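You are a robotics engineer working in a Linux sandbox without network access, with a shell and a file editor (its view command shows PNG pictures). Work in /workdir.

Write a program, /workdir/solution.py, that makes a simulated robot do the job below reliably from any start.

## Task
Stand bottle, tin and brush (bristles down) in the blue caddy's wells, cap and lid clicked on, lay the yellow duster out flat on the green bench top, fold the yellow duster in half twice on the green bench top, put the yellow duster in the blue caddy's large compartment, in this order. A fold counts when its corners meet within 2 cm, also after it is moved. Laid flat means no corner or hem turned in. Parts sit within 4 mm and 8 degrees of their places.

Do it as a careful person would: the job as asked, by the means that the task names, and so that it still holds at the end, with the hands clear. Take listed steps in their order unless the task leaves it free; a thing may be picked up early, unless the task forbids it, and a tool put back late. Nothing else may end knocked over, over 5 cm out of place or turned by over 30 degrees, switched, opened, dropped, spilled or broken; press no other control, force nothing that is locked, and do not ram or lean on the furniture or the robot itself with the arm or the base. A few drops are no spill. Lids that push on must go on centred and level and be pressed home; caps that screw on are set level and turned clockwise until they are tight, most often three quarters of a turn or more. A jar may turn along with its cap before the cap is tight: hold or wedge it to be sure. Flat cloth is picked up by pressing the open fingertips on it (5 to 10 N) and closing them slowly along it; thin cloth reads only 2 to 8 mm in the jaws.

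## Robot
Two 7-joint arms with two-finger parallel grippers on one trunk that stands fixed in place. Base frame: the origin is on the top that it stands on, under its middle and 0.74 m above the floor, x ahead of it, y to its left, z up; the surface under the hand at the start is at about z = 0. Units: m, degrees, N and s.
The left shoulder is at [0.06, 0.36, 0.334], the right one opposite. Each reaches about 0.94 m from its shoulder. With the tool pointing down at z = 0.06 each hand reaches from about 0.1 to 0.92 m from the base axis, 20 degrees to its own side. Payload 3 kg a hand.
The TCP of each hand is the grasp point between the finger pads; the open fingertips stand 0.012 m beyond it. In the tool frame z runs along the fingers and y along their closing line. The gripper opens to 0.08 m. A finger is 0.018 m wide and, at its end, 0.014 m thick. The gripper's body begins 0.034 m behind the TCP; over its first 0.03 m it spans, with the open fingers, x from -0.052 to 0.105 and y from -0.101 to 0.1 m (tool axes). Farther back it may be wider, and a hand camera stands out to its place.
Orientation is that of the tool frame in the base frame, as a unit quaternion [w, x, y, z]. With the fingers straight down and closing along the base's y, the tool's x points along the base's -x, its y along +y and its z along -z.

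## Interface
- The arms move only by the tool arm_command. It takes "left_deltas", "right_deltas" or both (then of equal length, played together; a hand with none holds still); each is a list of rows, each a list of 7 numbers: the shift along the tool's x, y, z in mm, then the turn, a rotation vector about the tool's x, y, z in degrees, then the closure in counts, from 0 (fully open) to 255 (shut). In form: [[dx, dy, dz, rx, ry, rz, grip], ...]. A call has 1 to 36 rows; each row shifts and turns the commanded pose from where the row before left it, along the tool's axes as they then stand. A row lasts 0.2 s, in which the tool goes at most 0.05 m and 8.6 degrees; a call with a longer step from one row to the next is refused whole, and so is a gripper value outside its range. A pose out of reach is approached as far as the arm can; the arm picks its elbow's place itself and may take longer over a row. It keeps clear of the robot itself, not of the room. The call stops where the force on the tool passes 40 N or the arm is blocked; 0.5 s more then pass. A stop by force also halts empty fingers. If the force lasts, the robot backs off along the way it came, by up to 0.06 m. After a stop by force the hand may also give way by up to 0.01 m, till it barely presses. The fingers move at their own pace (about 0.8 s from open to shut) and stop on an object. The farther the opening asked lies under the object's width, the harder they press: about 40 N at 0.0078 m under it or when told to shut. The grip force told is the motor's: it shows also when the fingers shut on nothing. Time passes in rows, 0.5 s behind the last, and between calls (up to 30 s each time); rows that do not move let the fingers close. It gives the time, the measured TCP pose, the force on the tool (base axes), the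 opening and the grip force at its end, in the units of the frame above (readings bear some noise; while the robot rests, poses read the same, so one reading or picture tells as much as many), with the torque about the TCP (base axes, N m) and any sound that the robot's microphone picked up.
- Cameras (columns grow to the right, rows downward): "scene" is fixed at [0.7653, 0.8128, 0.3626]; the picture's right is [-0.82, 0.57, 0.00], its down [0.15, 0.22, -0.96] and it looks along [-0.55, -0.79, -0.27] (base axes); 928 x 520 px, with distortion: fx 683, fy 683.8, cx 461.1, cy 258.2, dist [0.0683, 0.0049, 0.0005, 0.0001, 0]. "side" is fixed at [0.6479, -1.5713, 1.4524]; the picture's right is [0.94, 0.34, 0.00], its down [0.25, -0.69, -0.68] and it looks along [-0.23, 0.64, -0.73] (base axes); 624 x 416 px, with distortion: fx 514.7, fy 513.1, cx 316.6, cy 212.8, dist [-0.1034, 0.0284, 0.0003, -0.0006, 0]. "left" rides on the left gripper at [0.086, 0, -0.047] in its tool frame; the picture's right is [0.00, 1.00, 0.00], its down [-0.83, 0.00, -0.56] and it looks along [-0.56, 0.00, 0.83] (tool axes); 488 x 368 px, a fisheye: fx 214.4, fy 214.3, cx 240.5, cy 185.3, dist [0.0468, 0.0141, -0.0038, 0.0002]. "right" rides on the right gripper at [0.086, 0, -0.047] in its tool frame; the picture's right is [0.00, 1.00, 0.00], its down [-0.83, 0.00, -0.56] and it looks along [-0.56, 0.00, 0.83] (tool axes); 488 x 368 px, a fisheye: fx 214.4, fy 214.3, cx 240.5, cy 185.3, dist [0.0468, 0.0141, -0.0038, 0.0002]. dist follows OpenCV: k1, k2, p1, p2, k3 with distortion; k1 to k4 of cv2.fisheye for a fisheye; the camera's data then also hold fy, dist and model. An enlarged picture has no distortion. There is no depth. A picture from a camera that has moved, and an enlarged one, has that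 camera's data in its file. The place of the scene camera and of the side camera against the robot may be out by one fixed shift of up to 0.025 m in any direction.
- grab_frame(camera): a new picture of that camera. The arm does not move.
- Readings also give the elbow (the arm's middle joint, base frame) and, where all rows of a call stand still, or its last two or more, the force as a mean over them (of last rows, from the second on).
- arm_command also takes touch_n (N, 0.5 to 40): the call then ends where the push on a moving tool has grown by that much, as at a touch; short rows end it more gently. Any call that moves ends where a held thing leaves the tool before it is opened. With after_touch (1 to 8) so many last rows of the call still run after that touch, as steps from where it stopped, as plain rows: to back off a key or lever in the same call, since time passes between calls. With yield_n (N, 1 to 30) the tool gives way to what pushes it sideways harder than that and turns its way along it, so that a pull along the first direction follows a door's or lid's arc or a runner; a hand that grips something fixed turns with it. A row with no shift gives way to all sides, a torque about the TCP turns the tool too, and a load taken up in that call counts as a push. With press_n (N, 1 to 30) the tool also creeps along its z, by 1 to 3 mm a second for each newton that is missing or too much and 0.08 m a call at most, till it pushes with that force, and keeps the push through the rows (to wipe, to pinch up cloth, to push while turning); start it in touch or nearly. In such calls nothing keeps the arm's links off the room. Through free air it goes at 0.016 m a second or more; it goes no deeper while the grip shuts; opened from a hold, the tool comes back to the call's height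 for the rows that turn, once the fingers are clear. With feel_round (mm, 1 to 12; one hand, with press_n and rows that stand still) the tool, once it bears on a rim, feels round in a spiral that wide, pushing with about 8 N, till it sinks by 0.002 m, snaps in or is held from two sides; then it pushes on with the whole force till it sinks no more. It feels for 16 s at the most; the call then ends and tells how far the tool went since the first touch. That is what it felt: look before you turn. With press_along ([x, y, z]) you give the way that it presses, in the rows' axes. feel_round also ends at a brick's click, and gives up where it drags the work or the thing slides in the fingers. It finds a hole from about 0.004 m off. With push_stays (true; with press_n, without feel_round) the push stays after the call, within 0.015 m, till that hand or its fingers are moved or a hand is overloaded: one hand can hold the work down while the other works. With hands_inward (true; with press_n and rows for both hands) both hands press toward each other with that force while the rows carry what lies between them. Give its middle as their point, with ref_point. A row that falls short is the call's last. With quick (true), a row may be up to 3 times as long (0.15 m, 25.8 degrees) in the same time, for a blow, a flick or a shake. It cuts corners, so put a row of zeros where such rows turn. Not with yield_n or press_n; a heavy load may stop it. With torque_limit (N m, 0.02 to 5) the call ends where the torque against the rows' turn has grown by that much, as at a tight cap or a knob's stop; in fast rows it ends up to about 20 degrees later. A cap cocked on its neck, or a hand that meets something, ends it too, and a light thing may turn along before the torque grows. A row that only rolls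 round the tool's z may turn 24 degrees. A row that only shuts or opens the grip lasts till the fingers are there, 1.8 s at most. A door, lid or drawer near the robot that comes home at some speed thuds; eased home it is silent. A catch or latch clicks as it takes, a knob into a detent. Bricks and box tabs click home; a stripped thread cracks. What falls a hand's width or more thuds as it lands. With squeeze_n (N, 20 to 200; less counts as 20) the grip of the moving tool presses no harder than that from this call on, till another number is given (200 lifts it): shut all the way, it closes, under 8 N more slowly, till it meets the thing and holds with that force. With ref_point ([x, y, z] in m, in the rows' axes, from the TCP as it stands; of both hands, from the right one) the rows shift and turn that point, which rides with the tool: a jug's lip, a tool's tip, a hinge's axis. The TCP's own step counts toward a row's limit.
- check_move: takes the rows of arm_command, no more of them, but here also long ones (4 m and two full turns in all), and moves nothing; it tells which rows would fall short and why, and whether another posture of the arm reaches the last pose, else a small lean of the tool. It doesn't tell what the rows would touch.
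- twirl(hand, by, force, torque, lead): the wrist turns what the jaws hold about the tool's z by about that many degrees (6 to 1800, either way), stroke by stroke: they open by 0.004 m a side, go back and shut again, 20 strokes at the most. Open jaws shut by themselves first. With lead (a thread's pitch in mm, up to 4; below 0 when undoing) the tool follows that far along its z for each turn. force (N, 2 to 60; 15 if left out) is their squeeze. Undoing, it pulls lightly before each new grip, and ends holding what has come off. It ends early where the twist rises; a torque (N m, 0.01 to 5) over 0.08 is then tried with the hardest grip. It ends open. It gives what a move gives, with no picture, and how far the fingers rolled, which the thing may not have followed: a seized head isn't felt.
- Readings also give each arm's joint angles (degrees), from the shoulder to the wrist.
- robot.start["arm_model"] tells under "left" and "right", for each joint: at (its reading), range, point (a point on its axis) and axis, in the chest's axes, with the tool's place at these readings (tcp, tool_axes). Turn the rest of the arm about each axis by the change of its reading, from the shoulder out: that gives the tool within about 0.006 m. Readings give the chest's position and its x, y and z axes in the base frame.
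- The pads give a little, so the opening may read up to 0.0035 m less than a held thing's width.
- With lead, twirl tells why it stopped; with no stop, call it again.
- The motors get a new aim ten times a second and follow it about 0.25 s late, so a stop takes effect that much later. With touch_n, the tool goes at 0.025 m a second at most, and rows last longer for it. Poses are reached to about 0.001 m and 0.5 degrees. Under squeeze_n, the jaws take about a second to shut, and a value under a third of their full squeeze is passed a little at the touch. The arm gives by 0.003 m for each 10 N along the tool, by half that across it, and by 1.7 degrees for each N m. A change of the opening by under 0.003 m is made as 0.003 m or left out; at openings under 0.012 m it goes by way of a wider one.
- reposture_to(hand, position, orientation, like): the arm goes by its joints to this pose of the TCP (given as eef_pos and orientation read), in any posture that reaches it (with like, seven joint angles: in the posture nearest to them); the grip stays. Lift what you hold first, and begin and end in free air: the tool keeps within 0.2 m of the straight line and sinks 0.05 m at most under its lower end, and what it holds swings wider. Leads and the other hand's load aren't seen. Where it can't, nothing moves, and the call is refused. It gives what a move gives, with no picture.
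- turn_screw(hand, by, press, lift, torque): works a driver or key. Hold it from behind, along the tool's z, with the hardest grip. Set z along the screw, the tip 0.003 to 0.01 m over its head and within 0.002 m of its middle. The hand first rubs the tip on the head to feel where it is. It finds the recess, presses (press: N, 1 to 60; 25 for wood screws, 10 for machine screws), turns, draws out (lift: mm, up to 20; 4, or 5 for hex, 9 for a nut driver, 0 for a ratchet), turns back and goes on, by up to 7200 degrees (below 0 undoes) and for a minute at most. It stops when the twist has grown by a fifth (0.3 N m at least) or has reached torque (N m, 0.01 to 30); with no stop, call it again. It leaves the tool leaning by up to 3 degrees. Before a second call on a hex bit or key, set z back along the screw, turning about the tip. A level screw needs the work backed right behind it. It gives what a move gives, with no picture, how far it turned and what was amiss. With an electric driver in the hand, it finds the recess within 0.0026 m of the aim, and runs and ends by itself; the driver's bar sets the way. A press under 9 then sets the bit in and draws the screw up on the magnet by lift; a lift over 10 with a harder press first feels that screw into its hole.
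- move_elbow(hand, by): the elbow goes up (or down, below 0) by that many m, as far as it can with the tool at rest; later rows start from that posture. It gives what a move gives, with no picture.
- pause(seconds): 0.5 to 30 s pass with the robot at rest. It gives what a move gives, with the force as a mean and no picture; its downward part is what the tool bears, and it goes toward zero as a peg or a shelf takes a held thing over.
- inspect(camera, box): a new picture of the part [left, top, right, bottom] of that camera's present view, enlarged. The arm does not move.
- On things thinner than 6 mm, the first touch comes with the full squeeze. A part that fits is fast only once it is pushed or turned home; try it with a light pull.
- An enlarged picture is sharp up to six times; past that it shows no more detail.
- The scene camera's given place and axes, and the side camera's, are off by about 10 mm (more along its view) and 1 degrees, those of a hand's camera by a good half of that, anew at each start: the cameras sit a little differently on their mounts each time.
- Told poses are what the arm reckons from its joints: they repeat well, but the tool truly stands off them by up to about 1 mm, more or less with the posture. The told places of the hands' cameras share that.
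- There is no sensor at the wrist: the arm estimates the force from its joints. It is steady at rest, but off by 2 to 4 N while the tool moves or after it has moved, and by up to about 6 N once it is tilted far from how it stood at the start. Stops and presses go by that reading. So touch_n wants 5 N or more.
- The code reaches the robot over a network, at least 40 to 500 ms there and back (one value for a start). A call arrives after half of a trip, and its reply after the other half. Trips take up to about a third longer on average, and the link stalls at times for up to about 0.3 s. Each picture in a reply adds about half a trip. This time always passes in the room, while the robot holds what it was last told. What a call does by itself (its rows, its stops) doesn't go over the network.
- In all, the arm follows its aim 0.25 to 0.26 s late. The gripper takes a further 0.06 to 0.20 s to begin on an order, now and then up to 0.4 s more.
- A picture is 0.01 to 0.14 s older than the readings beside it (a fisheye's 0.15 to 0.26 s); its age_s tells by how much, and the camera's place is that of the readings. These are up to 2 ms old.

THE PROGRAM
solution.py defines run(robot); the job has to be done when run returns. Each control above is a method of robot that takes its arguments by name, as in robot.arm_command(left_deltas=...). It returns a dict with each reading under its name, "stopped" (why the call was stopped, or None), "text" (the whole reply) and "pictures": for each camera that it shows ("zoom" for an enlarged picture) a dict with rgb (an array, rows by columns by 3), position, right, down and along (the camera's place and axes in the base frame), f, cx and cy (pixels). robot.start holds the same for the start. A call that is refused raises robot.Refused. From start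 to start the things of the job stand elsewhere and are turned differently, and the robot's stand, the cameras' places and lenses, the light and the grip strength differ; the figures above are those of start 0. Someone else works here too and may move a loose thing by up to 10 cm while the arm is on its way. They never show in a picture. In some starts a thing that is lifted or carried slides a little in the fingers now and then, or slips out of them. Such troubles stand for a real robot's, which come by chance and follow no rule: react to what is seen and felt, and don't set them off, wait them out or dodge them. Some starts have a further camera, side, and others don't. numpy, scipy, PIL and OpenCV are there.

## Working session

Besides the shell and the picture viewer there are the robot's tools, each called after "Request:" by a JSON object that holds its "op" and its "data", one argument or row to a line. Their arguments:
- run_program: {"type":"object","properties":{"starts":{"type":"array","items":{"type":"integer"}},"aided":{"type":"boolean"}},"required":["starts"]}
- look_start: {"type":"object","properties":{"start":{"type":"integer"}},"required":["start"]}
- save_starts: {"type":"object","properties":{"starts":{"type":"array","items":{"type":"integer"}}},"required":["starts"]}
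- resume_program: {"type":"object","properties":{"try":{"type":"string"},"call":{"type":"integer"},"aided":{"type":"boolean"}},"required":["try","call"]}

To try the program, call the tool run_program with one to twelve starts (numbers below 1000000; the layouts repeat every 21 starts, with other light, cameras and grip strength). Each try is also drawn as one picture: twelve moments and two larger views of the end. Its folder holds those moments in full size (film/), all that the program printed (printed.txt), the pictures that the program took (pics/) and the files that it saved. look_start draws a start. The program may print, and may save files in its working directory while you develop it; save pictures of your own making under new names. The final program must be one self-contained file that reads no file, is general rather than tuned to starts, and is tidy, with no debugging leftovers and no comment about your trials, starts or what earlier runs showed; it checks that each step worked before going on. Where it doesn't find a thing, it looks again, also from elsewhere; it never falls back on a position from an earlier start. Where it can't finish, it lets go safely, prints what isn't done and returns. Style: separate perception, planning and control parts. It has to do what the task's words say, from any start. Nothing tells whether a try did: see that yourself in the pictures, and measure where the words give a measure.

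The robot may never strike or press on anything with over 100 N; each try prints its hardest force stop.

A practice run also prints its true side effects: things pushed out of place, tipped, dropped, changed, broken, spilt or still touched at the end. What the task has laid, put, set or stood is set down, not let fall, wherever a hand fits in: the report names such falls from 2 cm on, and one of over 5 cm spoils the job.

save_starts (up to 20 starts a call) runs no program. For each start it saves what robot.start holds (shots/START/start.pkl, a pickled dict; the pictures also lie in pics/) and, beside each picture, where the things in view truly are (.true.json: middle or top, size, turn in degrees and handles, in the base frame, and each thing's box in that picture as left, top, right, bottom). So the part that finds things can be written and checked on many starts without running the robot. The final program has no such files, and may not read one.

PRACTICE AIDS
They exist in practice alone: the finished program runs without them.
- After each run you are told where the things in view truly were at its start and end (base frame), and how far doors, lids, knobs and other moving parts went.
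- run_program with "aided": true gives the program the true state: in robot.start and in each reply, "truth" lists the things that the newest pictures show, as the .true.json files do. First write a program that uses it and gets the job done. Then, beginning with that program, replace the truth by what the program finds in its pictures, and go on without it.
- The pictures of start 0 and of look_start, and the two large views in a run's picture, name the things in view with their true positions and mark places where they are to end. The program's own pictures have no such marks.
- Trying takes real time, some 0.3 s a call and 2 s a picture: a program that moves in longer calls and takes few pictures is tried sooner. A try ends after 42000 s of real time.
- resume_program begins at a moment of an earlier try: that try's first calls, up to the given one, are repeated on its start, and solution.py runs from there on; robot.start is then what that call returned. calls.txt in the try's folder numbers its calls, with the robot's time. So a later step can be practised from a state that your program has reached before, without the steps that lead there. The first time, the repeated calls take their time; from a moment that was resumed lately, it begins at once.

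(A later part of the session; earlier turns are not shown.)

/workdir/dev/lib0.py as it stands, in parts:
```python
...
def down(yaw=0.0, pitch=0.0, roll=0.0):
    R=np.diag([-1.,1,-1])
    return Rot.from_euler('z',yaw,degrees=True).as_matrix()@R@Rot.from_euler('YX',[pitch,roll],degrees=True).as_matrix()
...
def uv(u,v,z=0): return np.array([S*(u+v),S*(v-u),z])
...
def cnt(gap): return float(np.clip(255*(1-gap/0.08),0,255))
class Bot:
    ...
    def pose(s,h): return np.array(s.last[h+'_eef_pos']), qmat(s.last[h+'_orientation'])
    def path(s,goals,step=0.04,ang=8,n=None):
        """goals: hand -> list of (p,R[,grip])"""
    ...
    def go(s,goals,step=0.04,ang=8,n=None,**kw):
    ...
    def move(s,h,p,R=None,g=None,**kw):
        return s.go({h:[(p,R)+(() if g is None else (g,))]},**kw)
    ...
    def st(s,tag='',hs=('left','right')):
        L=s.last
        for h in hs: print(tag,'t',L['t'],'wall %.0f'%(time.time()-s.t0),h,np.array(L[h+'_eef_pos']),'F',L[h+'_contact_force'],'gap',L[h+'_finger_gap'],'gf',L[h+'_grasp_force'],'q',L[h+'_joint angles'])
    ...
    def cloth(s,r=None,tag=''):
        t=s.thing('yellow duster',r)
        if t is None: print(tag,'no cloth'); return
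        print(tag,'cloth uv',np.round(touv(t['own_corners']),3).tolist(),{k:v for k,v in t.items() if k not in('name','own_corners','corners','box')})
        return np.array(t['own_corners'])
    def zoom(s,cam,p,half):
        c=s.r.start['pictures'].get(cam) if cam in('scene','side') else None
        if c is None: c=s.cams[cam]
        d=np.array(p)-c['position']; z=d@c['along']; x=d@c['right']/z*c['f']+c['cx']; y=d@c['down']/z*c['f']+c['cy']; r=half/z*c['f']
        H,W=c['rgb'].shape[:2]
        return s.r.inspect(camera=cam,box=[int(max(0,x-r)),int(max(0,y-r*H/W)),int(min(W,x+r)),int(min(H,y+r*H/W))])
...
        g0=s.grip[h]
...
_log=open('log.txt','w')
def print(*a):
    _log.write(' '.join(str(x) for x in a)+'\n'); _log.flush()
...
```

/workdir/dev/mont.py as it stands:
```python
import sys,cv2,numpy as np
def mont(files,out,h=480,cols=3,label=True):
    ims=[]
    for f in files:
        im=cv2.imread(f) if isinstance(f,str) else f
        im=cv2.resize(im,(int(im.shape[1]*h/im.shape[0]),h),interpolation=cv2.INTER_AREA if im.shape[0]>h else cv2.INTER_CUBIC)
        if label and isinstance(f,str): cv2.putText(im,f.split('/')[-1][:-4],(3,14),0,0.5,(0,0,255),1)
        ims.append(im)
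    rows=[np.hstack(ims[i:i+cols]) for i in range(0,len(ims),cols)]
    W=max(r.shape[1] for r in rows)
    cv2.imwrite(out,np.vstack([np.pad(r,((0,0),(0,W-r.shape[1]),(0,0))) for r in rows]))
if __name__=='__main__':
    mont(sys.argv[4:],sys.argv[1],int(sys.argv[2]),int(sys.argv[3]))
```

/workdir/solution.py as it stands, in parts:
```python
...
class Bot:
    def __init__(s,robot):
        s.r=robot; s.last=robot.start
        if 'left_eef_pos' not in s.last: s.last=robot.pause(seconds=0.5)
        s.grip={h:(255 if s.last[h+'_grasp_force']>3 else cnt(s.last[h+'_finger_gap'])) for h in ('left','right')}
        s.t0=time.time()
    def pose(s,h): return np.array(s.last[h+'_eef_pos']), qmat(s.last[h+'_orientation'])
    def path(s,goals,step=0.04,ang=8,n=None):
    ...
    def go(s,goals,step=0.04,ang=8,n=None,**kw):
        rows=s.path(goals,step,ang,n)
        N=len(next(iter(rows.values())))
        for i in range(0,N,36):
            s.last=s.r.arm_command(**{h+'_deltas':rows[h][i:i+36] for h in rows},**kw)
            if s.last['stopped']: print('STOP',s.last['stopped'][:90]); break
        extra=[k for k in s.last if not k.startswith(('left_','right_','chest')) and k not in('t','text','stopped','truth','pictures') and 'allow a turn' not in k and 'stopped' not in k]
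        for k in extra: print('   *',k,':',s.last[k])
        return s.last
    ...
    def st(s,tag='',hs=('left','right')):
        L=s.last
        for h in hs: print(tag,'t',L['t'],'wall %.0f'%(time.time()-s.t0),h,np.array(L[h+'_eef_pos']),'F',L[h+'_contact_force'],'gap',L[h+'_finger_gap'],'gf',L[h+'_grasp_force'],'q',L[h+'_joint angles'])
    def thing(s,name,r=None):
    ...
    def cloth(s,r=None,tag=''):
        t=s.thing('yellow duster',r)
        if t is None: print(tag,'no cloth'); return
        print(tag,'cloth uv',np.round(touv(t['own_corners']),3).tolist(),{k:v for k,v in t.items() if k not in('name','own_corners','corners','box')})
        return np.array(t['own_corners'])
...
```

```bash
cd /workdir; cat > dev/show.sh <<'EOF'
#!/bin/bash
# usage: show.sh height cols  (shows the newest run number)
n=$(ls runs | cut -d_ -f1 | sort -n | tail -1)
F=""
for d in runs/${n}_*; do echo $d; cut -c1-230 $d/log.txt; tail -5 $d/printed.txt; F="$F $(ls $d/pics/*.png | grep -v 000_)"; done
python3 dev/mont.py my/a.jpg ${1:-300} ${2:-4} $F
EOF
chmod +x dev/show.sh; dev/show.sh 300 4
```

```text
runs/007_start1
 cloth uv [[0.322, 0.148, 0.001], [0.218, 0.187, 0.001], [0.221, 0.206, 0.013], [0.343, 0.308, 0.001]] {'centre': [0.354, -0.015, 0.019], 'top_z': 0.068, 'lies_open': 0.25}
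STOP stopped in row 4 (right hand): the force on the tool changed by as much as was asked; the 
touch t 6.2 wall 52 right [ 0.3327 -0.1029  0.0148] F [2.8, 0.6, 1.5] gap 0.0602 gf 0.0 q [39.7, 20.5, 0.5, 156.9, -14.2, 2.4, -35.4]
press t 7.4 wall 69 right [ 0.333  -0.103   0.0145] F [2.1, 2.5, 6.0] gap 0.06 gf 0.1 q [39.0, 20.5, 1.1, 156.8, -14.1, 2.5, -35.7]
shut t 10.1 wall 100 right [ 0.3326 -0.1031  0.0147] F [1.3, 1.2, 6.8] gap 0.0 gf 23.8 q [38.5, 20.5, 1.5, 156.9, -14.1, 2.3, -36.0]
r t 11.4 wall 116 right [ 0.3244 -0.1842  0.0671] F [1.4, 1.4, -0.6] gap 0.0 gf 24.5 q [17.3, 3.4, 14.8, 169.5, -4.2, 7.4, -53.8]
 cloth uv [[0.303, 0.125, 0.001], [0.204, 0.194, 0.001], [0.214, 0.208, 0.014], [0.344, 0.31, 0.001]] {'centre': [0.348, -0.014, 0.017], 'top_z': 0.066, 'lies_open': 0.26}
STOP stopped in row 3 (left hand): the force on the tool changed by as much as was asked; the c
touch t 16.6 wall 150 left [ 0.4317 -0.0089  0.0146] F [1.0, -1.0, 1.3] gap 0.0403 gf 0.0 q [27.7, 33.0, 14.2, 129.1, -21.8, 20.2, 35.4]
press t 17.7 wall 163 left [ 0.4321 -0.0093  0.0141] F [0.1, 0.2, 7.6] gap 0.0403 gf 0.0 q [27.9, 33.1, 14.0, 128.9, -21.9, 20.2, 35.6]
shut t 20.4 wall 195 left [ 0.4325 -0.0092  0.0142] F [1.7, 2.5, 8.8] gap 0.0022 gf 27.3 q [28.0, 33.1, 13.8, 128.9, -22.0, 20.3, 35.6]
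up t 24.2 wall 240 left [ 0.2169 -0.0501  0.3266] F [0.2, -0.5, 0.3] gap 0.0019 gf 27.9 q [27.9, -23.5, 38.5, 138.7, 16.4, 61.2, 75.6]
up t 24.2 wall 240 right [ 0.3606 -0.1914  0.3297] F [0.0, 0.4, 0.1] gap 0.0 gf 24.3 q [14.7, -37.9, 13.6, 153.5, 9.0, 63.8, -48.5]
 cloth uv [[0.176, 0.108, 0.092], [0.17, 0.024, 0.001], [0.167, 0.143, 0.082], [0.182, 0.142, 0.287]] {'centre': [0.19, -0.062, 0.167], 'top_z': 0.327, 'lies_open': 0.15}
end t 24.2 wall 244 left [ 0.2169 -0.0501  0.3266] F [0.2, -0.5, 0.3] gap 0.0019 gf 27.9 q [27.9, -23.5, 38.5, 138.7, 16.4, 61.2, 75.6]
end t 24.2 wall 244 right [ 0.3606 -0.1914  0.3297] F [0.0, 0.4, 0.1] gap 0.0 gf 24.3 q [14.7, -37.9, 13.6, 153.5, 9.0, 63.8, -48.5]
runs/007_start7
 cloth uv [[0.322, 0.148, 0.001], [0.218, 0.187, 0.001], [0.221, 0.206, 0.013], [0.343, 0.308, 0.001]] {'centre': [0.354, -0.015, 0.019], 'top_z': 0.068, 'lies_open': 0.25}
STOP stopped in row 4 (right hand): the force on the tool changed by as much as was asked; the 
touch t 7.1 wall 56 right [ 0.3328 -0.1025  0.0154] F [0.3, -2.5, 2.7] gap 0.06 gf 0.5 q [35.1, 20.5, 3.1, 156.6, -21.4, 2.7, -30.5]
press t 8.3 wall 69 right [ 0.3327 -0.1025  0.015 ] F [-0.3, -1.0, 6.1] gap 0.0596 gf 0.0 q [35.7, 20.6, 2.6, 156.6, -21.5, 2.4, -30.2]
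shut t 10.9 wall 99 right [ 0.3326 -0.1022  0.0151] F [0.9, -3.1, 6.4] gap 0.0 gf 29.0 q [35.0, 20.6, 3.3, 156.5, -21.4, 2.7, -30.5]
r t 12.4 wall 114 right [ 0.3246 -0.1845  0.0682] F [-0.3, -1.9, -2.2] gap 0.0 gf 28.7 q [11.9, 3.1, 19.4, 169.5, -7.4, 7.9, -51.4]
 cloth uv [[0.303, 0.125, 0.001], [0.204, 0.193, 0.001], [0.214, 0.208, 0.014], [0.344, 0.31, 0.001]] {'centre': [0.348, -0.015, 0.017], 'top_z': 0.066, 'lies_open': 0.26}
STOP stopped in row 4 (left hand): the force on the tool changed by as much as was asked; the c
touch t 16.9 wall 156 left [ 0.4454 -0.0158  0.0142] F [-1.5, -3.0, 1.4] gap 0.06 gf 0.1 q [33.9, 33.5, 8.7, 126.8, -13.0, 20.3, -61.5]
press t 18.1 wall 172 left [ 0.4456 -0.0157  0.0135] F [-1.7, -1.7, 8.0] gap 0.06 gf 0.7 q [33.8, 33.7, 8.8, 126.5, -12.9, 20.7, -61.7]
shut t 29.7 wall 312 left [ 0.4459 -0.016   0.0137] F [-2.8, -1.3, 7.8] gap 0.0032 gf 39.5 q [34.0, 33.7, 8.6, 126.6, -13.3, 20.5, -61.1]
up t 33.0 wall 373 left [ 0.2184 -0.0472  0.3277] F [0.7, -2.9, 0.3] gap 0.0028 gf 39.1 q [35.7, -22.0, 30.9, 139.2, 13.2, 60.5, -12.1]
up t 33.0 wall 373 right [ 0.3602 -0.1911  0.3305] F [-0.7, -1.3, -0.2] gap 0.0 gf 28.7 q [11.0, -38.5, 16.8, 153.3, 11.7, 64.6, -50.6]
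 cloth uv [[0.264, 0.155, 0.109], [0.141, 0.073, 0.001], [0.139, 0.062, 0.107], [0.185, 0.123, 0.316]] {'centre': [0.211, -0.056, 0.165], 'top_z': 0.335, 'lies_open': 0.15}
end t 33.0 wall 377 left [ 0.2184 -0.0472  0.3277] F [0.7, -2.9, 0.3] gap 0.0028 gf 39.1 q [35.7, -22.0, 30.9, 139.2, 13.2, 60.5, -12.1]
end t 33.0 wall 377 right [ 0.3602 -0.1911  0.3305] F [-0.7, -1.3, -0.2] gap 0.0 gf 28.7 q [11.0, -38.5, 16.8, 153.3, 11.7, 64.6, -50.6]
```

View /workdir/my/a.jpg

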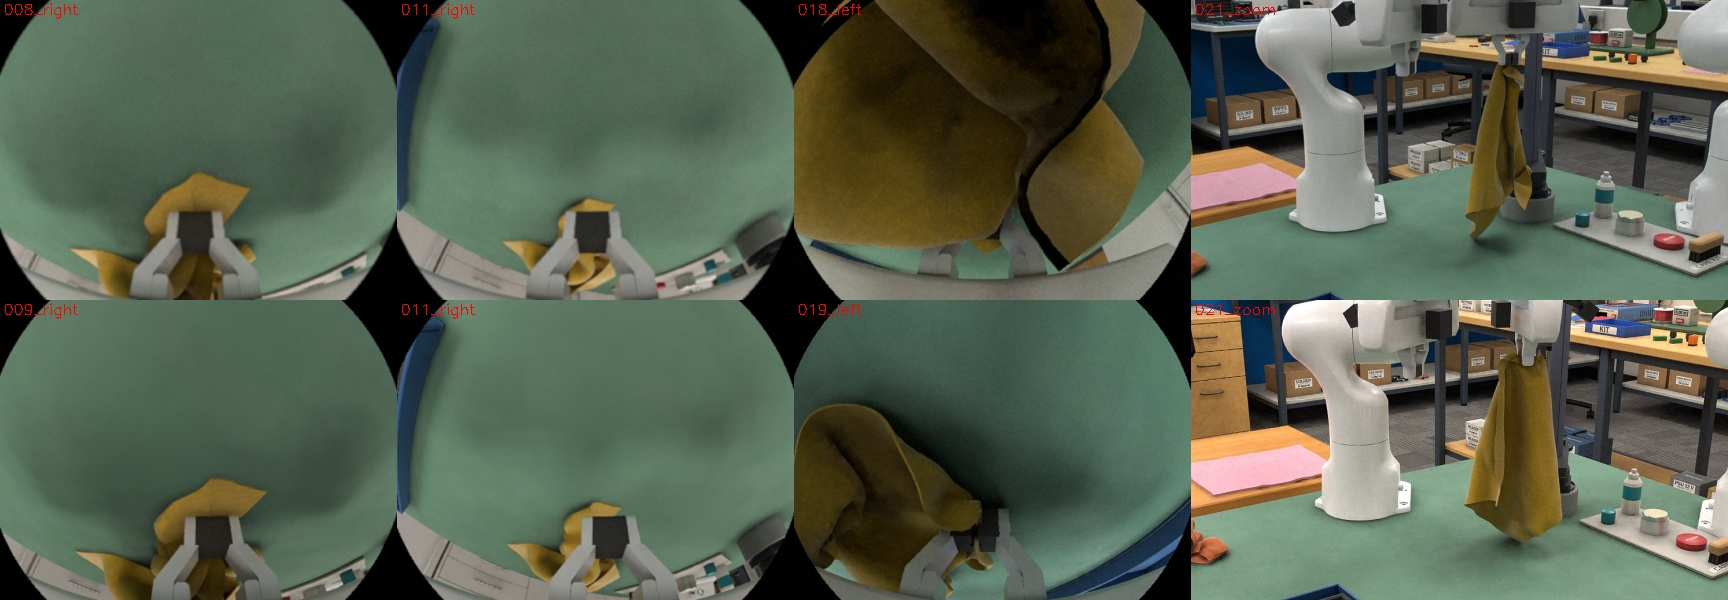

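```bash
cd /workdir; python3 - <<'EOF'
s=open('dev/lib0.py').read()
a=s.index("    def pinch("); b=s.index("_log=open")
s=s[:a]+'''    def pinch(s,h,p,R,gap=0.04,press=7,n=6,z0=0.018,pre=True):
        if pre: s.move(h,[p[0],p[1],0.06],R,cnt(gap))
        s.move(h,[p[0],p[1],z0],R,cnt(gap),step=0.02)
        g0=s.grip[h]
        s.last=s.r.arm_command(**{h+'_deltas':[[0,0,0,0,0,0,g0]]*4},press_n=press); s.st('press',[h])
        s.last=s.r.arm_command(**{h+'_deltas':[[0.1*(-1)**i,0,0,0,0,0,g0+(255-g0)*(i+1)/n] for i in range(n)]+[[0,0,0,0,0,0,255]]},press_n=press); s.grip[h]=255; s.st('shut',[h])
'''+s[b:]
open('dev/lib0.py','w').write(s)
EOF
cat dev/lib0.py > solution.py; cat >> solution.py <<'EOF'

def run(robot):
    b=Bot(robot)
    k=int(os.getcwd().split('start')[-1])
    C=b.cloth()
    d=np.array([-0.9,0.43,0])
    b.go({'left':[([0.45,0.05,0.15],down(-25 if k==1 else -115))],'right':[([0.45,-0.5,0.3],None)]})
    if k==1: b.pinch('left',C[3]+d*0.035,down(-25),gap=0.04,n=6)
    else: b.pinch('left',C[3]+d*0.02,down(-115),gap=0.06,n=8)
    # tip direction (base angle) is -25 at the pinch; lay direction is +u (-45)
    y0=-25 if k==1 else -115
    b.move('left',[0.44,-0.02,0.42])
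    for turn in ([-200,-20,-200] if k==1 else [160,-20,160]):
        R=down(y0+turn)
        for t in np.linspace(0,1,3)[1:]:
            pass
        cur=np.degrees(np.arctan2(-b.pose('left')[1][1,0],-b.pose('left')[1][0,0]))
        if 'yaw' not in dir(): yaw=y0
        b.go({'left':[(uv(0.2,0.25,0.42),down((yaw+y0+turn)/2)),(uv(0.13,0.25,0.39),R)]},step=0.04,ang=8.5); yaw=y0+turn
        b.cloth(b.zoom('scene',uv(0.13,0.25,0.2),0.4),'hang')
        b.go({'left':[(uv(0.25,0.25,0.26),None),(uv(0.40,0.25,0.12),None),(uv(0.47,0.25,0.04),None)]},step=0.045)
        b.cloth(b.zoom('scene',uv(0.3,0.25,0.03),0.3),'laid'); b.st('',['left'])
        b.move('left',uv(0.35,0.25,0.42),step=0.045)
EOF
```

```text
(no output)
```

Request:
{"op": "run_program", "data": {
  "starts": [1,7],
  "aided": true
}}

```text
start 1: the program ran to its end; ended at 44 s after 21 calls; force stops 0; side effects: care cloth is still touched; picture: runs/008_start1/film.png
truly, at the start (base frame, m): spray bottle middle [0.016, 0.139, 0.051], turned 134.0 degrees; polish tin middle [0.102, 0.173, 0.025], turned 134.0 degrees; grille brush middle [0.207, 0.274, 0.025], turned 134.0 degrees; teal cap middle [0.073, 0.095, 0.02], turned 134.0 degrees; red lid middle [0.16, 0.228, 0.014], turned 134.0 degrees; yellow duster middle [0.354, -0.015, 0.019], its own corners [[0.332, -0.123, 0.001], [0.287, -0.022, 0.001], [0.302, -0.011, 0.013], [0.46, -0.025, 0.001]], 25% lying open; green bench top top [0.247, -0.177, 0.0], turned 135.0 degrees; blue caddy's large compartment top [0.636, -0.24, 0.004], turned 135.0 degrees; blue caddy middle [0.608, -0.269, 0.013], turned 135.0 degrees
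truly, at the end (base frame, m): spray bottle middle [0.016, 0.139, 0.051], turned 134.0 degrees; polish tin middle [0.102, 0.173, 0.025], turned 134.0 degrees; grille brush middle [0.207, 0.274, 0.025], turned 134.0 degrees; teal cap middle [0.073, 0.095, 0.02], turned 134.0 degrees; red lid middle [0.16, 0.228, 0.014], turned 134.0 degrees; yellow duster middle [0.434, -0.084, 0.257], its own corners [[0.429, -0.084, 0.181], [0.44, -0.091, 0.076], [0.425, -0.076, 0.17], [0.399, -0.053, 0.393]], 14% lying open; green bench top top [0.247, -0.177, 0.0], turned 135.0 degrees; blue caddy's large compartment top [0.636, -0.24, 0.004], turned 135.0 degrees; orange t-shirt middle [0.365, -0.671, 0.044], its own corners (two of the hem, then the upper outer ends) [[0.425, -0.599, 0.004], [0.371, -0.692, 0.002], [0.331, -0.524, 0.012], [0.456, -0.665, 0.001]], the middle of its top edge [0.264, -0.727, 0.004], 12% lying open; blue caddy middle [0.608, -0.269, 0.013], turned 135.0 degrees

start 7: the program ran to its end; ended at 50 s after 21 calls; force stops 0; side effects: care cloth is still touched; picture: runs/008_start7/film.png
truly, at the start (base frame, m): spray bottle middle [0.016, 0.148, 0.051], turned 136.0 degrees; polish tin middle [0.1, 0.184, 0.025], turned 136.0 degrees; grille brush middle [0.203, 0.288, 0.025], turned 136.0 degrees; teal cap middle [0.074, 0.106, 0.02], turned 136.0 degrees; red lid middle [0.156, 0.241, 0.014], turned 136.0 degrees; yellow duster middle [0.354, -0.015, 0.019], its own corners [[0.332, -0.123, 0.001], [0.287, -0.022, 0.001], [0.302, -0.011, 0.013], [0.46, -0.025, 0.001]], 25% lying open; green bench top top [0.247, -0.177, 0.0], turned 135.0 degrees; blue caddy's large compartment top [0.636, -0.24, 0.004],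 turned 135.0 degrees; blue caddy middle [0.608, -0.269, 0.013], turned 135.0 degrees
truly, at the end (base frame, m): spray bottle middle [0.016, 0.148, 0.051], turned 136.0 degrees; polish tin middle [0.1, 0.184, 0.025], turned 136.0 degrees; grille brush middle [0.203, 0.288, 0.025], turned 136.0 degrees; teal cap middle [0.074, 0.106, 0.02], turned 136.0 degrees; red lid middle [0.156, 0.241, 0.014], turned 136.0 degrees; yellow duster middle [0.419, -0.071, 0.251], its own corners [[0.423, 0.014, 0.185], [0.354, -0.073, 0.064], [0.47, -0.043, 0.205], [0.424, -0.069, 0.413]], 15% lying open; green bench top top [0.247, -0.177, 0.0], turned 135.0 degrees; blue caddy's large compartment top [0.636, -0.24, 0.004], turned 135.0 degrees; orange t-shirt middle [0.365, -0.671, 0.044], its own corners (two of the hem, then the upper outer ends) [[0.425, -0.599, 0.004], [0.371, -0.692, 0.002], [0.331, -0.524, 0.012], [0.456, -0.665, 0.001]], the middle of its top edge [0.264, -0.727, 0.004], 12% lying open; blue caddy middle [0.608, -0.269, 0.013], turned 135.0 degrees
```

```bash
cd /workdir; dev/show.sh 220 4
```

```text
runs/008_start1
 cloth uv [[0.322, 0.148, 0.001], [0.218, 0.187, 0.001], [0.221, 0.206, 0.013], [0.343, 0.308, 0.001]] {'centre': [0.354, -0.015, 0.019], 'top_z': 0.068, 'lies_open': 0.25}
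press t 6.1 wall 45 left [ 0.4288 -0.0099  0.0142] F [1.1, -0.1, 4.4] gap 0.0396 gf 0.0 q [26.3, 33.1, 15.5, 129.3, -25.1, 20.2, 38.1]
shut t 9.4 wall 97 left [ 0.4291 -0.0102  0.0141] F [0.8, 0.3, 7.2] gap 0.0022 gf 25.8 q [26.6, 33.2, 15.3, 129.0, -25.1, 20.6, 38.4]
hang cloth uv [[0.134, 0.228, 0.156], [0.2, 0.268, 0.048], [0.091, 0.227, 0.16], [0.103, 0.254, 0.353]] {'centre': [0.284, 0.07, 0.23], 'top_z': 0.391, 'lies_open': 0.15}
laid cloth uv [[0.281, 0.295, 0.006], [0.221, 0.279, 0.011], [0.354, 0.268, 0.017], [0.439, 0.248, 0.028]] {'centre': [0.458, -0.071, 0.01], 'top_z': 0.039, 'lies_open': 0.39}
 t 20.6 wall 256 left [ 0.5074 -0.1554  0.0374] F [-0.8, 0.7, 1.2] gap 0.0019 gf 25.7 q [50.4, 46.9, -1.6, 94.0, 2.2, 38.9, -177.3]
hang cloth uv [[0.091, 0.256, 0.154], [0.089, 0.212, 0.054], [0.139, 0.296, 0.16], [0.154, 0.253, 0.353]] {'centre': [0.247, 0.097, 0.23], 'top_z': 0.393, 'lies_open': 0.16}
laid cloth uv [[0.246, 0.26, 0.015], [0.174, 0.225, 0.005], [0.337, 0.291, 0.001], [0.489, 0.266, 0.001]] {'centre': [0.387, -0.054, 0.016], 'top_z': 0.049, 'lies_open': 0.39}
 t 31.1 wall 395 left [ 0.5096 -0.1539  0.04  ] F [-0.4, 0.3, 0.4] gap 0.0019 gf 25.7 q [32.7, 48.8, 18.3, 93.0, -20.6, 41.7, 15.4]
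hang cloth uv [[0.141, 0.236, 0.153], [0.184, 0.255, 0.048], [0.119, 0.25, 0.142], [0.098, 0.245, 0.366]] {'centre': [0.281, 0.07, 0.227], 'top_z': 0.392, 'lies_open': 0.15}
laid cloth uv [[0.281, 0.264, 0.002], [0.216, 0.269, 0.009], [0.274, 0.241, 0.002], [0.439, 0.245, 0.028]] {'centre': [0.435, -0.082, 0.009], 'top_z': 0.041, 'lies_open': 0.4}
 t 41.6 wall 530 left [ 0.5083 -0.1557  0.0394] F [-0.2, 0.4, 2.7] gap 0.0019 gf 25.7 q [49.6, 46.9, -0.6, 93.4, 0.6, 39.8, -176.2]
runs/008_start7
 cloth uv [[0.322, 0.148, 0.001], [0.218, 0.187, 0.001], [0.221, 0.206, 0.013], [0.343, 0.308, 0.001]] {'centre': [0.354, -0.015, 0.019], 'top_z': 0.068, 'lies_open': 0.25}
press t 9.1 wall 69 left [ 0.4423 -0.0177  0.0145] F [0.2, -1.1, 5.4] gap 0.06 gf 0.1 q [29.5, 34.0, 12.8, 126.5, -19.5, 21.3, -56.6]
shut t 13.3 wall 130 left [ 0.4425 -0.0174  0.0145] F [-2.3, -0.4, 6.2] gap 0.0032 gf 39.4 q [29.0, 34.1, 13.2, 126.5, -19.4, 21.3, -57.0]
hang cloth uv [[0.096, 0.349, 0.155], [0.101, 0.204, 0.03], [0.128, 0.26, 0.168], [0.13, 0.25, 0.381]] {'centre': [0.271, 0.078, 0.219], 'top_z': 0.403, 'lies_open': 0.14}
laid cloth uv [[0.282, 0.353, 0.001], [0.146, 0.194, 0.001], [0.298, 0.222, 0.021], [0.471, 0.25, 0.035]] {'centre': [0.397, -0.078, 0.016], 'top_z': 0.057, 'lies_open': 0.53}
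 t 25.1 wall 336 left [ 0.5098 -0.1567  0.0426] F [-0.9, -0.9, -0.3] gap 0.0032 gf 39.2 q [-97.6, -56.9, 139.8, 90.9, 45.4, 49.2, 69.6]
hang cloth uv [[0.159, 0.156, 0.153], [0.163, 0.304, 0.031], [0.102, 0.202, 0.171], [0.131, 0.247, 0.382]] {'centre': [0.268, 0.094, 0.22], 'top_z': 0.404, 'lies_open': 0.15}
laid cloth uv [[0.29, 0.153, 0.001], [0.18, 0.293, 0.01], [0.254, 0.227, 0.024], [0.47, 0.245, 0.032]] {'centre': [0.423, -0.042, 0.015], 'top_z': 0.054, 'lies_open': 0.43}
 t 36.8 wall 512 left [ 0.5073 -0.1564  0.0401] F [-0.9, -0.4, 0.5] gap 0.0032 gf 38.8 q [-1.7, 82.5, 72.2, 88.2, -81.6, 72.5, -50.7]
hang cloth uv [[0.097, 0.34, 0.155], [0.12, 0.209, 0.037], [0.148, 0.272, 0.172], [0.13, 0.252, 0.384]] {'centre': [0.272, 0.077, 0.223], 'top_z': 0.405, 'lies_open': 0.15}
laid cloth uv [[0.255, 0.356, 0.001], [0.151, 0.194, 0.001], [0.355, 0.247, 0.002], [0.468, 0.252, 0.032]] {'centre': [0.395, -0.075, 0.015], 'top_z': 0.054, 'lies_open': 0.57}
 t 47.6 wall 680 left [ 0.5099 -0.1546  0.0402] F [-1.0, -1.6, 1.1] gap 0.0032 gf 38.9 q [-100.4, -55.3, 143.4, 91.2, 41.4, 47.9, 70.8]
```

View /workdir/my/a.jpg

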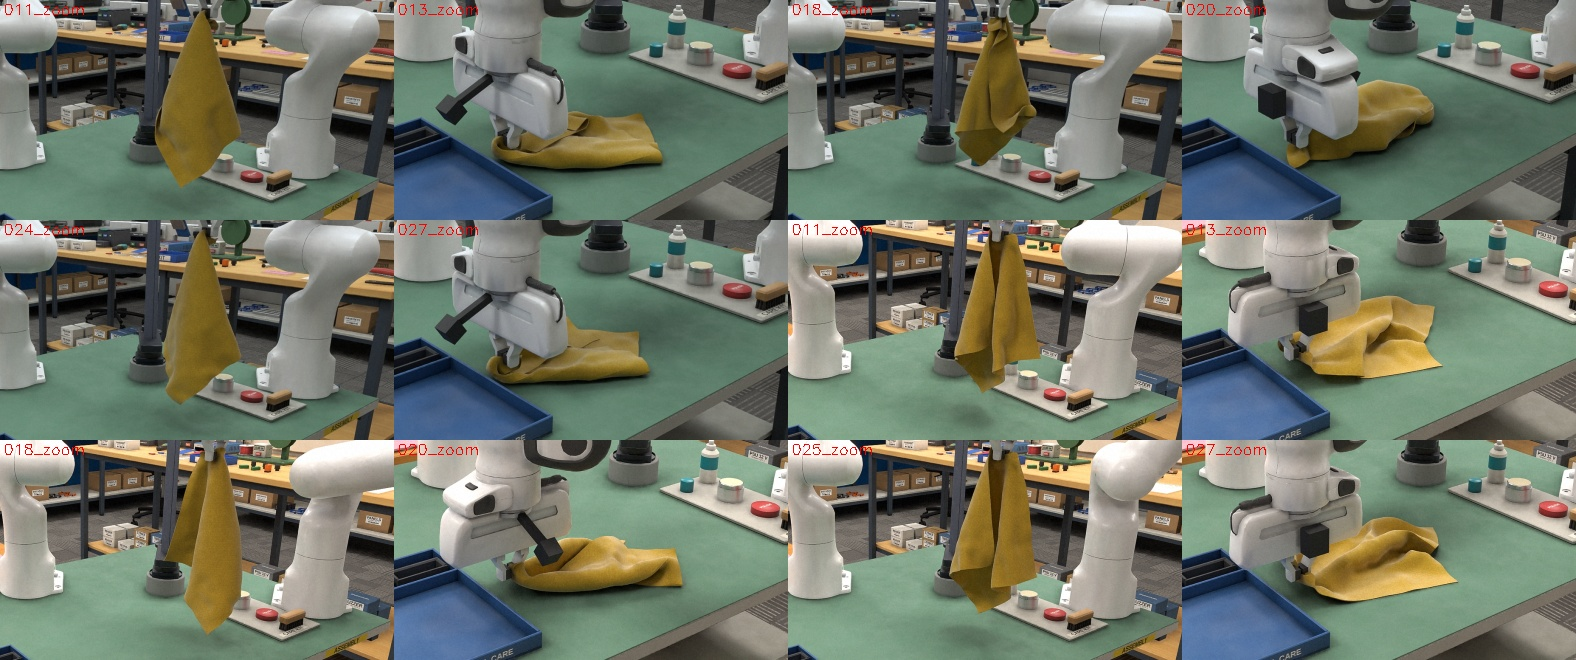

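```bash
cd /workdir
cat > dev/cam0.py <<'EOF'
import numpy as np, cv2, json, pickle
def load_pic(path):
    d=json.load(open(path[:-4]+'.json')); d={k:(np.array(v) if isinstance(v,list) else v) for k,v in d.items()}
    d['rgb']=cv2.imread(path)[:,:,::-1].copy(); return d
def project(c,P):
    P=np.asarray(P,float); d=P-c['position']
    x,y,z=d@c['right'],d@c['down'],d@c['along']
    m=c.get('model')
    if m=='fisheye':
        r=np.hypot(x,y); t=np.arctan2(r,z); k=c['dist']; t2=t*t
        s=t*(1+t2*(k[0]+t2*(k[1]+t2*(k[2]+t2*k[3]))))/np.maximum(r,1e-9); x,y=x*s,y*s
    else:
        x,y=x/z,y/z
        if m=='radial':
            k=c['dist']; r2=x*x+y*y; s=1+r2*(k[0]+r2*(k[1]+r2*k[4]))
            x,y=x*s+2*k[2]*x*y+k[3]*(r2+2*x*x),y*s+k[2]*(r2+2*y*y)+2*k[3]*x*y
    return np.stack([c['cx']+c['f']*x,c['cy']+c.get('fy',c['f'])*y],-1)
def sample(c,P):
    q=project(c,P).astype(np.float32)
    return cv2.remap(c['rgb'],q[...,0],q[...,1],cv2.INTER_LINEAR)
S=np.sqrt(.5)
def ortho(c,u0,u1,v0,v1,z=0,res=0.001):
    U,V=np.meshgrid(np.arange(u0,u1,res),np.arange(v1,v0,-res))
    return sample(c,np.stack([S*(U+V),S*(V-U),np.full_like(U,z)],-1))
EOF
python3 - <<'EOF'
import sys; sys.path.insert(0,'dev')
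from cam0 import *
np.set_printoptions(precision=2,suppress=True,linewidth=200)
for s in range(0,40,2):
    st=pickle.load(open(f'shots/{s}/start.pkl','rb'))
    out=[]
    for h in ['right']:
        c=st['pictures'][h]
        def col(p,r=0.012):
            g=np.stack(np.meshgrid(np.linspace(-r,r,9),np.linspace(-r,r,9),[0]),-1)[:,:,0]+p
            return np.median(sample(c,g).reshape(-1,3),0)
        t=col(np.array([0.52,-0.09,0])); b=col(np.array([0.636,-0.24,0.004]))
        c=st['pictures']['left']; t2=col(np.array([0.52,-0.09,0])); y=col(np.array([0.41,0.0,0.04]))
        L=lambda x: np.log(np.array([x[0]+1,x[2]+1])/(x[1]+1))
        print(s,t,L(t),b,L(b),'|',t2,L(t2),y,L(y), {k:np.round(st['pictures']['right'][k],3).tolist() for k in ('f','cx','cy')})
EOF
```

```text
0 [ 87. 118. 100.] [-0.3  -0.16] [ 71.  91. 123.] [-0.25  0.3 ] | [102. 137. 115.] [-0.29 -0.17] [170. 142.  54.] [ 0.18 -0.96] {'f': 214.4, 'cx': 240.5, 'cy': 185.3}
2 [120. 151. 121.] [-0.23 -0.22] [ 89. 112. 143.] [-0.23  0.24] | [117. 145. 116.] [-0.21 -0.22] [0. 0. 0.] [0. 0.] {'f': 214.4, 'cx': 240.5, 'cy': 185.3}
4 [106. 139. 120.] [-0.27 -0.15] [ 81. 105. 145.] [-0.26  0.32] | [146. 172. 138.] [-0.16 -0.22] [214. 158.  58.] [ 0.3  -0.99] {'f': 214.4, 'cx': 240.5, 'cy': 185.3}
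6 [114. 157. 129.] [-0.32 -0.2 ] [ 80. 113. 156.] [-0.34  0.32] | [103. 138. 115.] [-0.29 -0.18] [155. 129.  52.] [ 0.18 -0.9 ] {'f': 214.4, 'cx': 240.5, 'cy': 185.3}
8 [110. 144. 121.] [-0.27 -0.17] [ 75. 102. 144.] [-0.3   0.34] | [120. 162. 142.] [-0.3  -0.13] [174. 151.  69.] [ 0.14 -0.78] {'f': 214.4, 'cx': 240.5, 'cy': 185.3}
10 [ 88. 123. 108.] [-0.33 -0.13] [ 68.  90. 127.] [-0.28  0.34] | [102. 143. 125.] [-0.34 -0.13] [130. 135. 104.] [-0.04 -0.26] {'f': 214.4, 'cx': 240.5, 'cy': 185.3}
12 [111. 141. 117.] [-0.24 -0.19] [ 84. 111. 150.] [-0.28  0.3 ] | [112. 155. 135.] [-0.32 -0.14] [161. 139.  58.] [ 0.15 -0.86] {'f': 214.4, 'cx': 240.5, 'cy': 185.3}
14 [110. 130. 102.] [-0.17 -0.24] [ 81.  96. 125.] [-0.17  0.26] | [120. 148. 117.] [-0.21 -0.23] [175. 133.  49.] [ 0.27 -0.99] {'f': 214.4, 'cx': 240.5, 'cy': 185.3}
16 [103. 139. 122.] [-0.3  -0.13] [ 84. 106. 145.] [-0.23  0.31] | [122. 162. 146.] [-0.28 -0.1 ] [1. 1. 1.] [0. 0.] {'f': 214.4, 'cx': 240.5, 'cy': 185.3}
18 [102. 133. 108.] [-0.26 -0.21] [ 73.  97. 132.] [-0.28  0.31] | [101. 133. 110.] [-0.27 -0.19] [118. 106.  46.] [ 0.11 -0.82] {'f': 214.4, 'cx': 240.5, 'cy': 185.3}
20 [ 99. 138. 120.] [-0.33 -0.14] [ 74. 103. 143.] [-0.33  0.33] | [112. 149. 128.] [-0.28 -0.15] [165. 138.  54.] [ 0.18 -0.93] {'f': 214.4, 'cx': 240.5, 'cy': 185.3}
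22 [ 91. 120.  99.] [-0.27 -0.19] [ 64.  86. 118.] [-0.29  0.31] | [115. 151. 124.] [-0.27 -0.2 ] [180. 148.  53.] [ 0.19 -1.01] {'f': 214.4, 'cx': 240.5, 'cy': 185.3}
24 [ 97. 125.  99.] [-0.25 -0.23] [ 67.  92. 127.] [-0.31  0.32] | [108. 142. 116.] [-0.27 -0.2 ] [153. 124.  54.] [ 0.21 -0.82] {'f': 214.4, 'cx': 240.5, 'cy': 185.3}
26 [126. 169. 147.] [-0.29 -0.14] [ 89. 123. 173.] [-0.32  0.34] | [115. 155. 137.] [-0.3  -0.12] [173. 148.  58.] [ 0.16 -0.93] {'f': 214.4, 'cx': 240.5, 'cy': 185.3}
28 [132. 169. 139.] [-0.25 -0.19] [ 94. 129. 173.] [-0.31  0.29] | [115. 150. 124.] [-0.26 -0.19] [160. 134.  72.] [ 0.18 -0.61] {'f': 214.4, 'cx': 240.5, 'cy': 185.3}
30 [103. 145. 130.] [-0.34 -0.11] [ 79. 107. 152.] [-0.3   0.35] | [104. 132. 111.] [-0.24 -0.17] [0. 0. 0.] [0. 0.] {'f': 214.4, 'cx': 240.5, 'cy': 185.3}
32 [126. 159. 133.] [-0.23 -0.18] [ 93. 122. 169.] [-0.27  0.32] | [ 88. 121. 107.] [-0.32 -0.12] [136. 113.  40.] [ 0.18 -1.02] {'f': 214.4, 'cx': 240.5, 'cy': 185.3}
34 [108. 148. 121.] [-0.31 -0.2 ] [ 83. 114. 150.] [-0.31  0.27] | [106. 140. 117.] [-0.28 -0.18] [165. 136.  44.] [ 0.19 -1.11] {'f': 214.4, 'cx': 240.5, 'cy': 185.3}
36 [ 97. 129. 104.] [-0.28 -0.21] [ 67.  90. 123.] [-0.29  0.31] | [107. 135. 110.] [-0.23 -0.2 ] [168. 131.  63.] [ 0.25 -0.72] {'f': 214.4, 'cx': 240.5, 'cy': 185.3}
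38 [115. 152. 127.] [-0.28 -0.18] [ 91. 115. 153.] [-0.23  0.28] | [111. 150. 125.] [-0.3  -0.18] [100. 131.  96.] [-0.27 -0.31] {'f': 214.4, 'cx': 240.5, 'cy': 185.3}
```

```bash
cd /workdir; cat > dev/lib1.py <<'EOF'
import numpy as np, cv2, time, pickle, os
from scipy.spatial.transform import Rotation as Rot
np.set_printoptions(precision=4,suppress=True,linewidth=200)
_log=None
def print(*a):
    global _log
    if _log is None: _log=open('log.txt','w')
    _log.write(' '.join(str(x) for x in a)+'\n'); _log.flush()
S=np.sqrt(.5)
def uv(u,v,z=0): return np.array([S*(u+v),S*(v-u),z])
def touv(p): p=np.array(p,float); return np.stack([S*(p[...,0]-p[...,1]),S*(p[...,0]+p[...,1]),p[...,2]],-1)
def cnt(gap): return float(np.clip(255*(1-gap/0.08),0,255))
def qmat(q): return Rot.from_quat([q[1],q[2],q[3],q[0]]).as_matrix()
FL=np.diag([-1.,1,-1])
def ori(psi,pitch=0,roll=0):
    return Rot.from_euler('z',psi-45,degrees=True).as_matrix()@FL@Rot.from_euler('YX',[pitch,roll],degrees=True).as_matrix()
def wrap(a): return (a+180)%360-180
def dirv(a): return np.array([np.cos(np.radians(a)),np.sin(np.radians(a))])
def ang(d): return np.degrees(np.arctan2(d[1],d[0]))
MID={'left':-50,'right':135}
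KEYS=['u','v','z','psi','pitch','roll','gap']
def project(c,P):
    P=np.asarray(P,float); d=P-c['position']
    x,y,z=d@c['right'],d@c['down'],d@c['along']
    m=c.get('model')
    if m=='fisheye':
        r=np.hypot(x,y); t=np.arctan2(r,z); k=c['dist']; t2=t*t
        s=t*(1+t2*(k[0]+t2*(k[1]+t2*(k[2]+t2*k[3]))))/np.maximum(r,1e-9); x,y=x*s,y*s
    else:
        x,y=x/z,y/z
        if m=='radial':
            k=c['dist']; r2=x*x+y*y; s=1+r2*(k[0]+r2*(k[1]+r2*k[4])); x,y=x*s,y*s
    return np.stack([c['cx']+c['f']*x,c['cy']+c.get('fy',c['f'])*y],-1)
def ortho(c,u0,u1,v0,v1,z=0,res=0.001):
    U,V=np.meshgrid(np.arange(u0,u1,res),np.arange(v0,v1,res))
    q=project(c,np.stack([S*(U+V),S*(V-U),np.full_like(U,z)],-1)).astype(np.float32)
    return cv2.remap(c['rgb'],q[...,0],q[...,1],cv2.INTER_LINEAR)
def outline(c):
    im=cv2.GaussianBlur(ortho(c,0.0,0.56,-0.05,0.45,0.001).astype(np.float32),(0,0),0.8)+2
    y=np.log(im[...,0]/im[...,2])
    m=((y>0.3)&(np.log(im[...,0]/im[...,1])<0.5)).astype(np.uint8)
    cs,_=cv2.findContours(m,cv2.RETR_EXTERNAL,cv2.CHAIN_APPROX_NONE)
    return max(cs,key=cv2.contourArea)[:,0]*0.001+[0,-0.05]
def corner_near(c,p):
    o=outline(c); n=len(o); best=None
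    for i in np.where(np.linalg.norm(o-p[:2],axis=1)<0.016)[0]:
        a=o[(i+18)%n]-o[i]; b=o[(i-18)%n]-o[i]; a/=np.linalg.norm(a); b/=np.linalg.norm(b)
        t=np.degrees(np.arccos(a@b))
        if best is None or t<best[0]: best=(t,ang(a+b),o[i])
    return best
class Bot:
    """poses are (u,v,z,psi,pitch,roll,gap) in the bench frame"""
    def __init__(s,robot):
        s.r=robot; s.last=robot.start; s.t0=time.time()
        s.k=int(os.getcwd().split('start')[-1])
        if 'left_eef_pos' not in s.last: s.last=robot.pause(seconds=0.5)
        s.gap={h:(0 if s.last[h+'_grasp_force']>5 else s.last[h+'_finger_gap']) for h in MID}
        s.cams={k:v for k,v in robot.start['pictures'].items() if k in('scene','side')}
        if 'scene' not in s.cams: s.cams['scene']=pickle.load(open(f'/workdir/shots/{s.k}/start.pkl','rb'))['pictures']['scene']
    def pose(s,h):
        a=Rot.from_matrix(qmat(s.last[h+'_orientation'])@FL).as_euler('ZYX',degrees=True)
        return np.array([*touv(s.last[h+'_eef_pos']),MID[h]+wrap(a[0]+45-MID[h]),a[1],-a[2],s.gap[h]])
    def rows(s,goals,step,turn,n):
        cur={h:s.pose(h) for h in goals}; rows={h:[] for h in goals}
        for k in range(len(next(iter(goals.values())))):
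            nxt={}; m=n or 1
            for h in goals:
                g=cur[h].copy()
                for a,x in goals[h][k].items():
                    if a in KEYS: g[KEYS.index(a)]=x
                    elif a=='p': g[:len(x)]=x
                    else: g[KEYS.index(a[1:])]+=x
                d=g-cur[h]; nxt[h]=g
                m=max(m,int(np.ceil(np.linalg.norm(d[:3])/step-1e-6)),int(np.ceil(np.linalg.norm(d[3:6])/turn-1e-6)))
            for h in goals:
                for i in range(m):
                    a=cur[h]+(nxt[h]-cur[h])*i/m; b=cur[h]+(nxt[h]-cur[h])*(i+1)/m
                    Ra,Rb=ori(*a[3:6]),ori(*b[3:6])
                    rows[h].append([float(x) for x in [*(Ra.T@(uv(*b[:3])-uv(*a[:3]))*1000),*Rot.from_matrix(Ra.T@Rb).as_rotvec(degrees=True),cnt(b[6])]])
                cur[h]=nxt[h]; s.gap[h]=cur[h][6]
        return rows
    def go(s,left=None,right=None,step=0.045,turn=8.3,n=None,hold=0,**kw):
        goals={h:(g if isinstance(g,list) else [g]) for h,g in(('left',left),('right',right)) if g is not None}
        rows=s.rows(goals,step,turn,n)
        for h in rows: rows[h]+=[[0,0,0,0,0,0,rows[h][-1][6]]]*hold
        for i in range(0,len(next(iter(rows.values()))),36):
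            s.call(**{h+'_deltas':rows[h][i:i+36] for h in rows},**kw)
            if s.last['stopped']: break
        return s.last
    def call(s,**kw):
        s.last=s.r.arm_command(**kw)
        if s.last['stopped']: print('STOP',s.last['stopped'][:90])
        for k in s.last:
            if not k.startswith(('left_','right_','chest')) and k not in('t','text','stopped','truth','pictures') and 'allow a turn' not in k and 'stopped' not in k: print('   *',k,':',s.last[k])
        return s.last
    def fast(s,left=None,right=None,**kw): return s.go(left,right,step=0.07,turn=17,quick=True,**kw)
    def st(s,tag='',hs=('left','right')):
        L=s.last
        for h in hs: print(tag,'t',L['t'],'w%.0f'%(time.time()-s.t0),h[0],np.round(s.pose(h)[:3],4),np.round(s.pose(h)[3:6],1),'F',L[h+'_contact_force'],'gap',L[h+'_finger_gap'],'gf',L[h+'_grasp_force'],'q',np.round(L[h+'_joint angles']).astype(int))
    def thing(s,name,r=None):
        for t in (r or s.last).get('truth',[]):
            if t['name']==name: return t
    def cloth(s,r=None,tag=''):
        t=s.thing('yellow duster',r)
        if t is None: print(tag,'no cloth'); return
        C=touv(t['own_corners'])
        print(tag,'cloth',np.round(C,3).tolist(),{k:v for k,v in t.items() if k not in('name','own_corners','corners','box','centre')})
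        return C
    def zoom(s,p,half,tag='',cam='scene'):
        c=s.cams[cam]; x,y=project(c,uv(*p)); r=half/np.linalg.norm(uv(*p)-c['position'])*c['f']
        H,W=c['rgb'].shape[:2]
        return s.cloth(s.r.inspect(camera=cam,box=[int(max(0,x-r)),int(max(0,y-r*H/W)),int(min(W,x+r)),int(min(H,y+r*H/W))]),tag)
    def viewpose(s,u,v,psi,z=0.36,pitch=20):
        return dict(p=touv(uv(u,v,z)-ori(psi,pitch)@np.array([0.086,0,-0.047])),psi=psi,pitch=pitch,roll=0,gap=0.08)
    def grab(s,h,tag=''):
        r=s.r.grab_frame(camera=h); s.cams[h]=r['pictures'][h]
        return s.cloth(r,tag)
    def pinch(s,hs,press=7,n=6,z0=0.018):
        s.go(**{h:dict(z=z0) for h in hs},step=0.02)
        s.call(**{h+'_deltas':[[0,0,0,0,0,0,cnt(s.gap[h])]]*4 for h in hs},press_n=press); s.st('press',hs)
        s.call(**{h+'_deltas':[[0.1*(-1)**i,0,0,0,0,0,cnt(s.gap[h]*(1-(i+1)/n))] for i in range(n)]+[[0,0,0,0,0,0,255]] for h in hs},press_n=press)
        for h in hs: s.gap[h]=0
        s.st('shut',hs)
def near(psi,want): return want+((psi-want+90)%180-90)
EOF
cat dev/lib1.py > solution.py; cat >> solution.py <<'EOF'

def run(robot):
    b=Bot(robot)
    C=b.cloth(); A=C[3]
    gap,inn=(0.06,0.02) if b.k==1 else (0.045,0.017)
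    b.fast(left=dict(p=[0.2,0.35,0.2],psi=-71,gap=gap),right=dict(p=[0.55,0.1,0.3],psi=135))
    b.go(left=[dict(p=[*(A[:2]+dirv(199)*inn),0.1]),dict(z=0.05)])
    b.pinch(['left'])
    b.go(left=[dict(dz=0.03),dict(p=[0.44,0.25,0.40],psi=-90)])
    b.go(left=[dict(p=[0.33,0.25,0.26]),dict(p=[0.19,0.25,0.12]),dict(p=[0.11,0.25,0.04])])
    b.fast(right=b.viewpose(0.36,0.24,180),hold=2)
    C=b.grab('right','laid'); b.st()
    cand=[(i,corner_near(b.cams['right'],C[i])) for i in (0,2) if C[i][2]<0.005]
    print(cand)
    cand=[c for c in cand if c[1] and c[1][0]<115]
    if not cand: return
    i,(t,bis,p)=cand[0]; B=C[i]; A=b.pose('left')
    psi=bis+90
    if dirv(psi)@(A[:2]-B[:2])>0: psi+=180
    psi=180+wrap(psi-180)
    print('B',i,bis,psi)
    b.fast(right=dict(p=[*(B[:2]+dirv(bis)*inn),0.1],psi=psi,pitch=0,gap=gap))
    b.go(right=dict(z=0.05))
    b.pinch(['right'])
    pl=-180 if B[1]>A[1] else 0
    b.go(left=[dict(dz=0.03),dict(p=[0.18,0.14,0.33],psi=pl)],right=[dict(dz=0.03),dict(p=[0.38,0.14,0.33],psi=180)])
    b.st('up'); b.zoom([0.28,0.14,0.2],0.35,'up')
    b.go(left=dict(du=-0.015),right=dict(du=0.015),step=0.005)
    b.st('wide'); b.zoom([0.28,0.14,0.2],0.35,'wide')
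EOF
```

```text
(no output)
```

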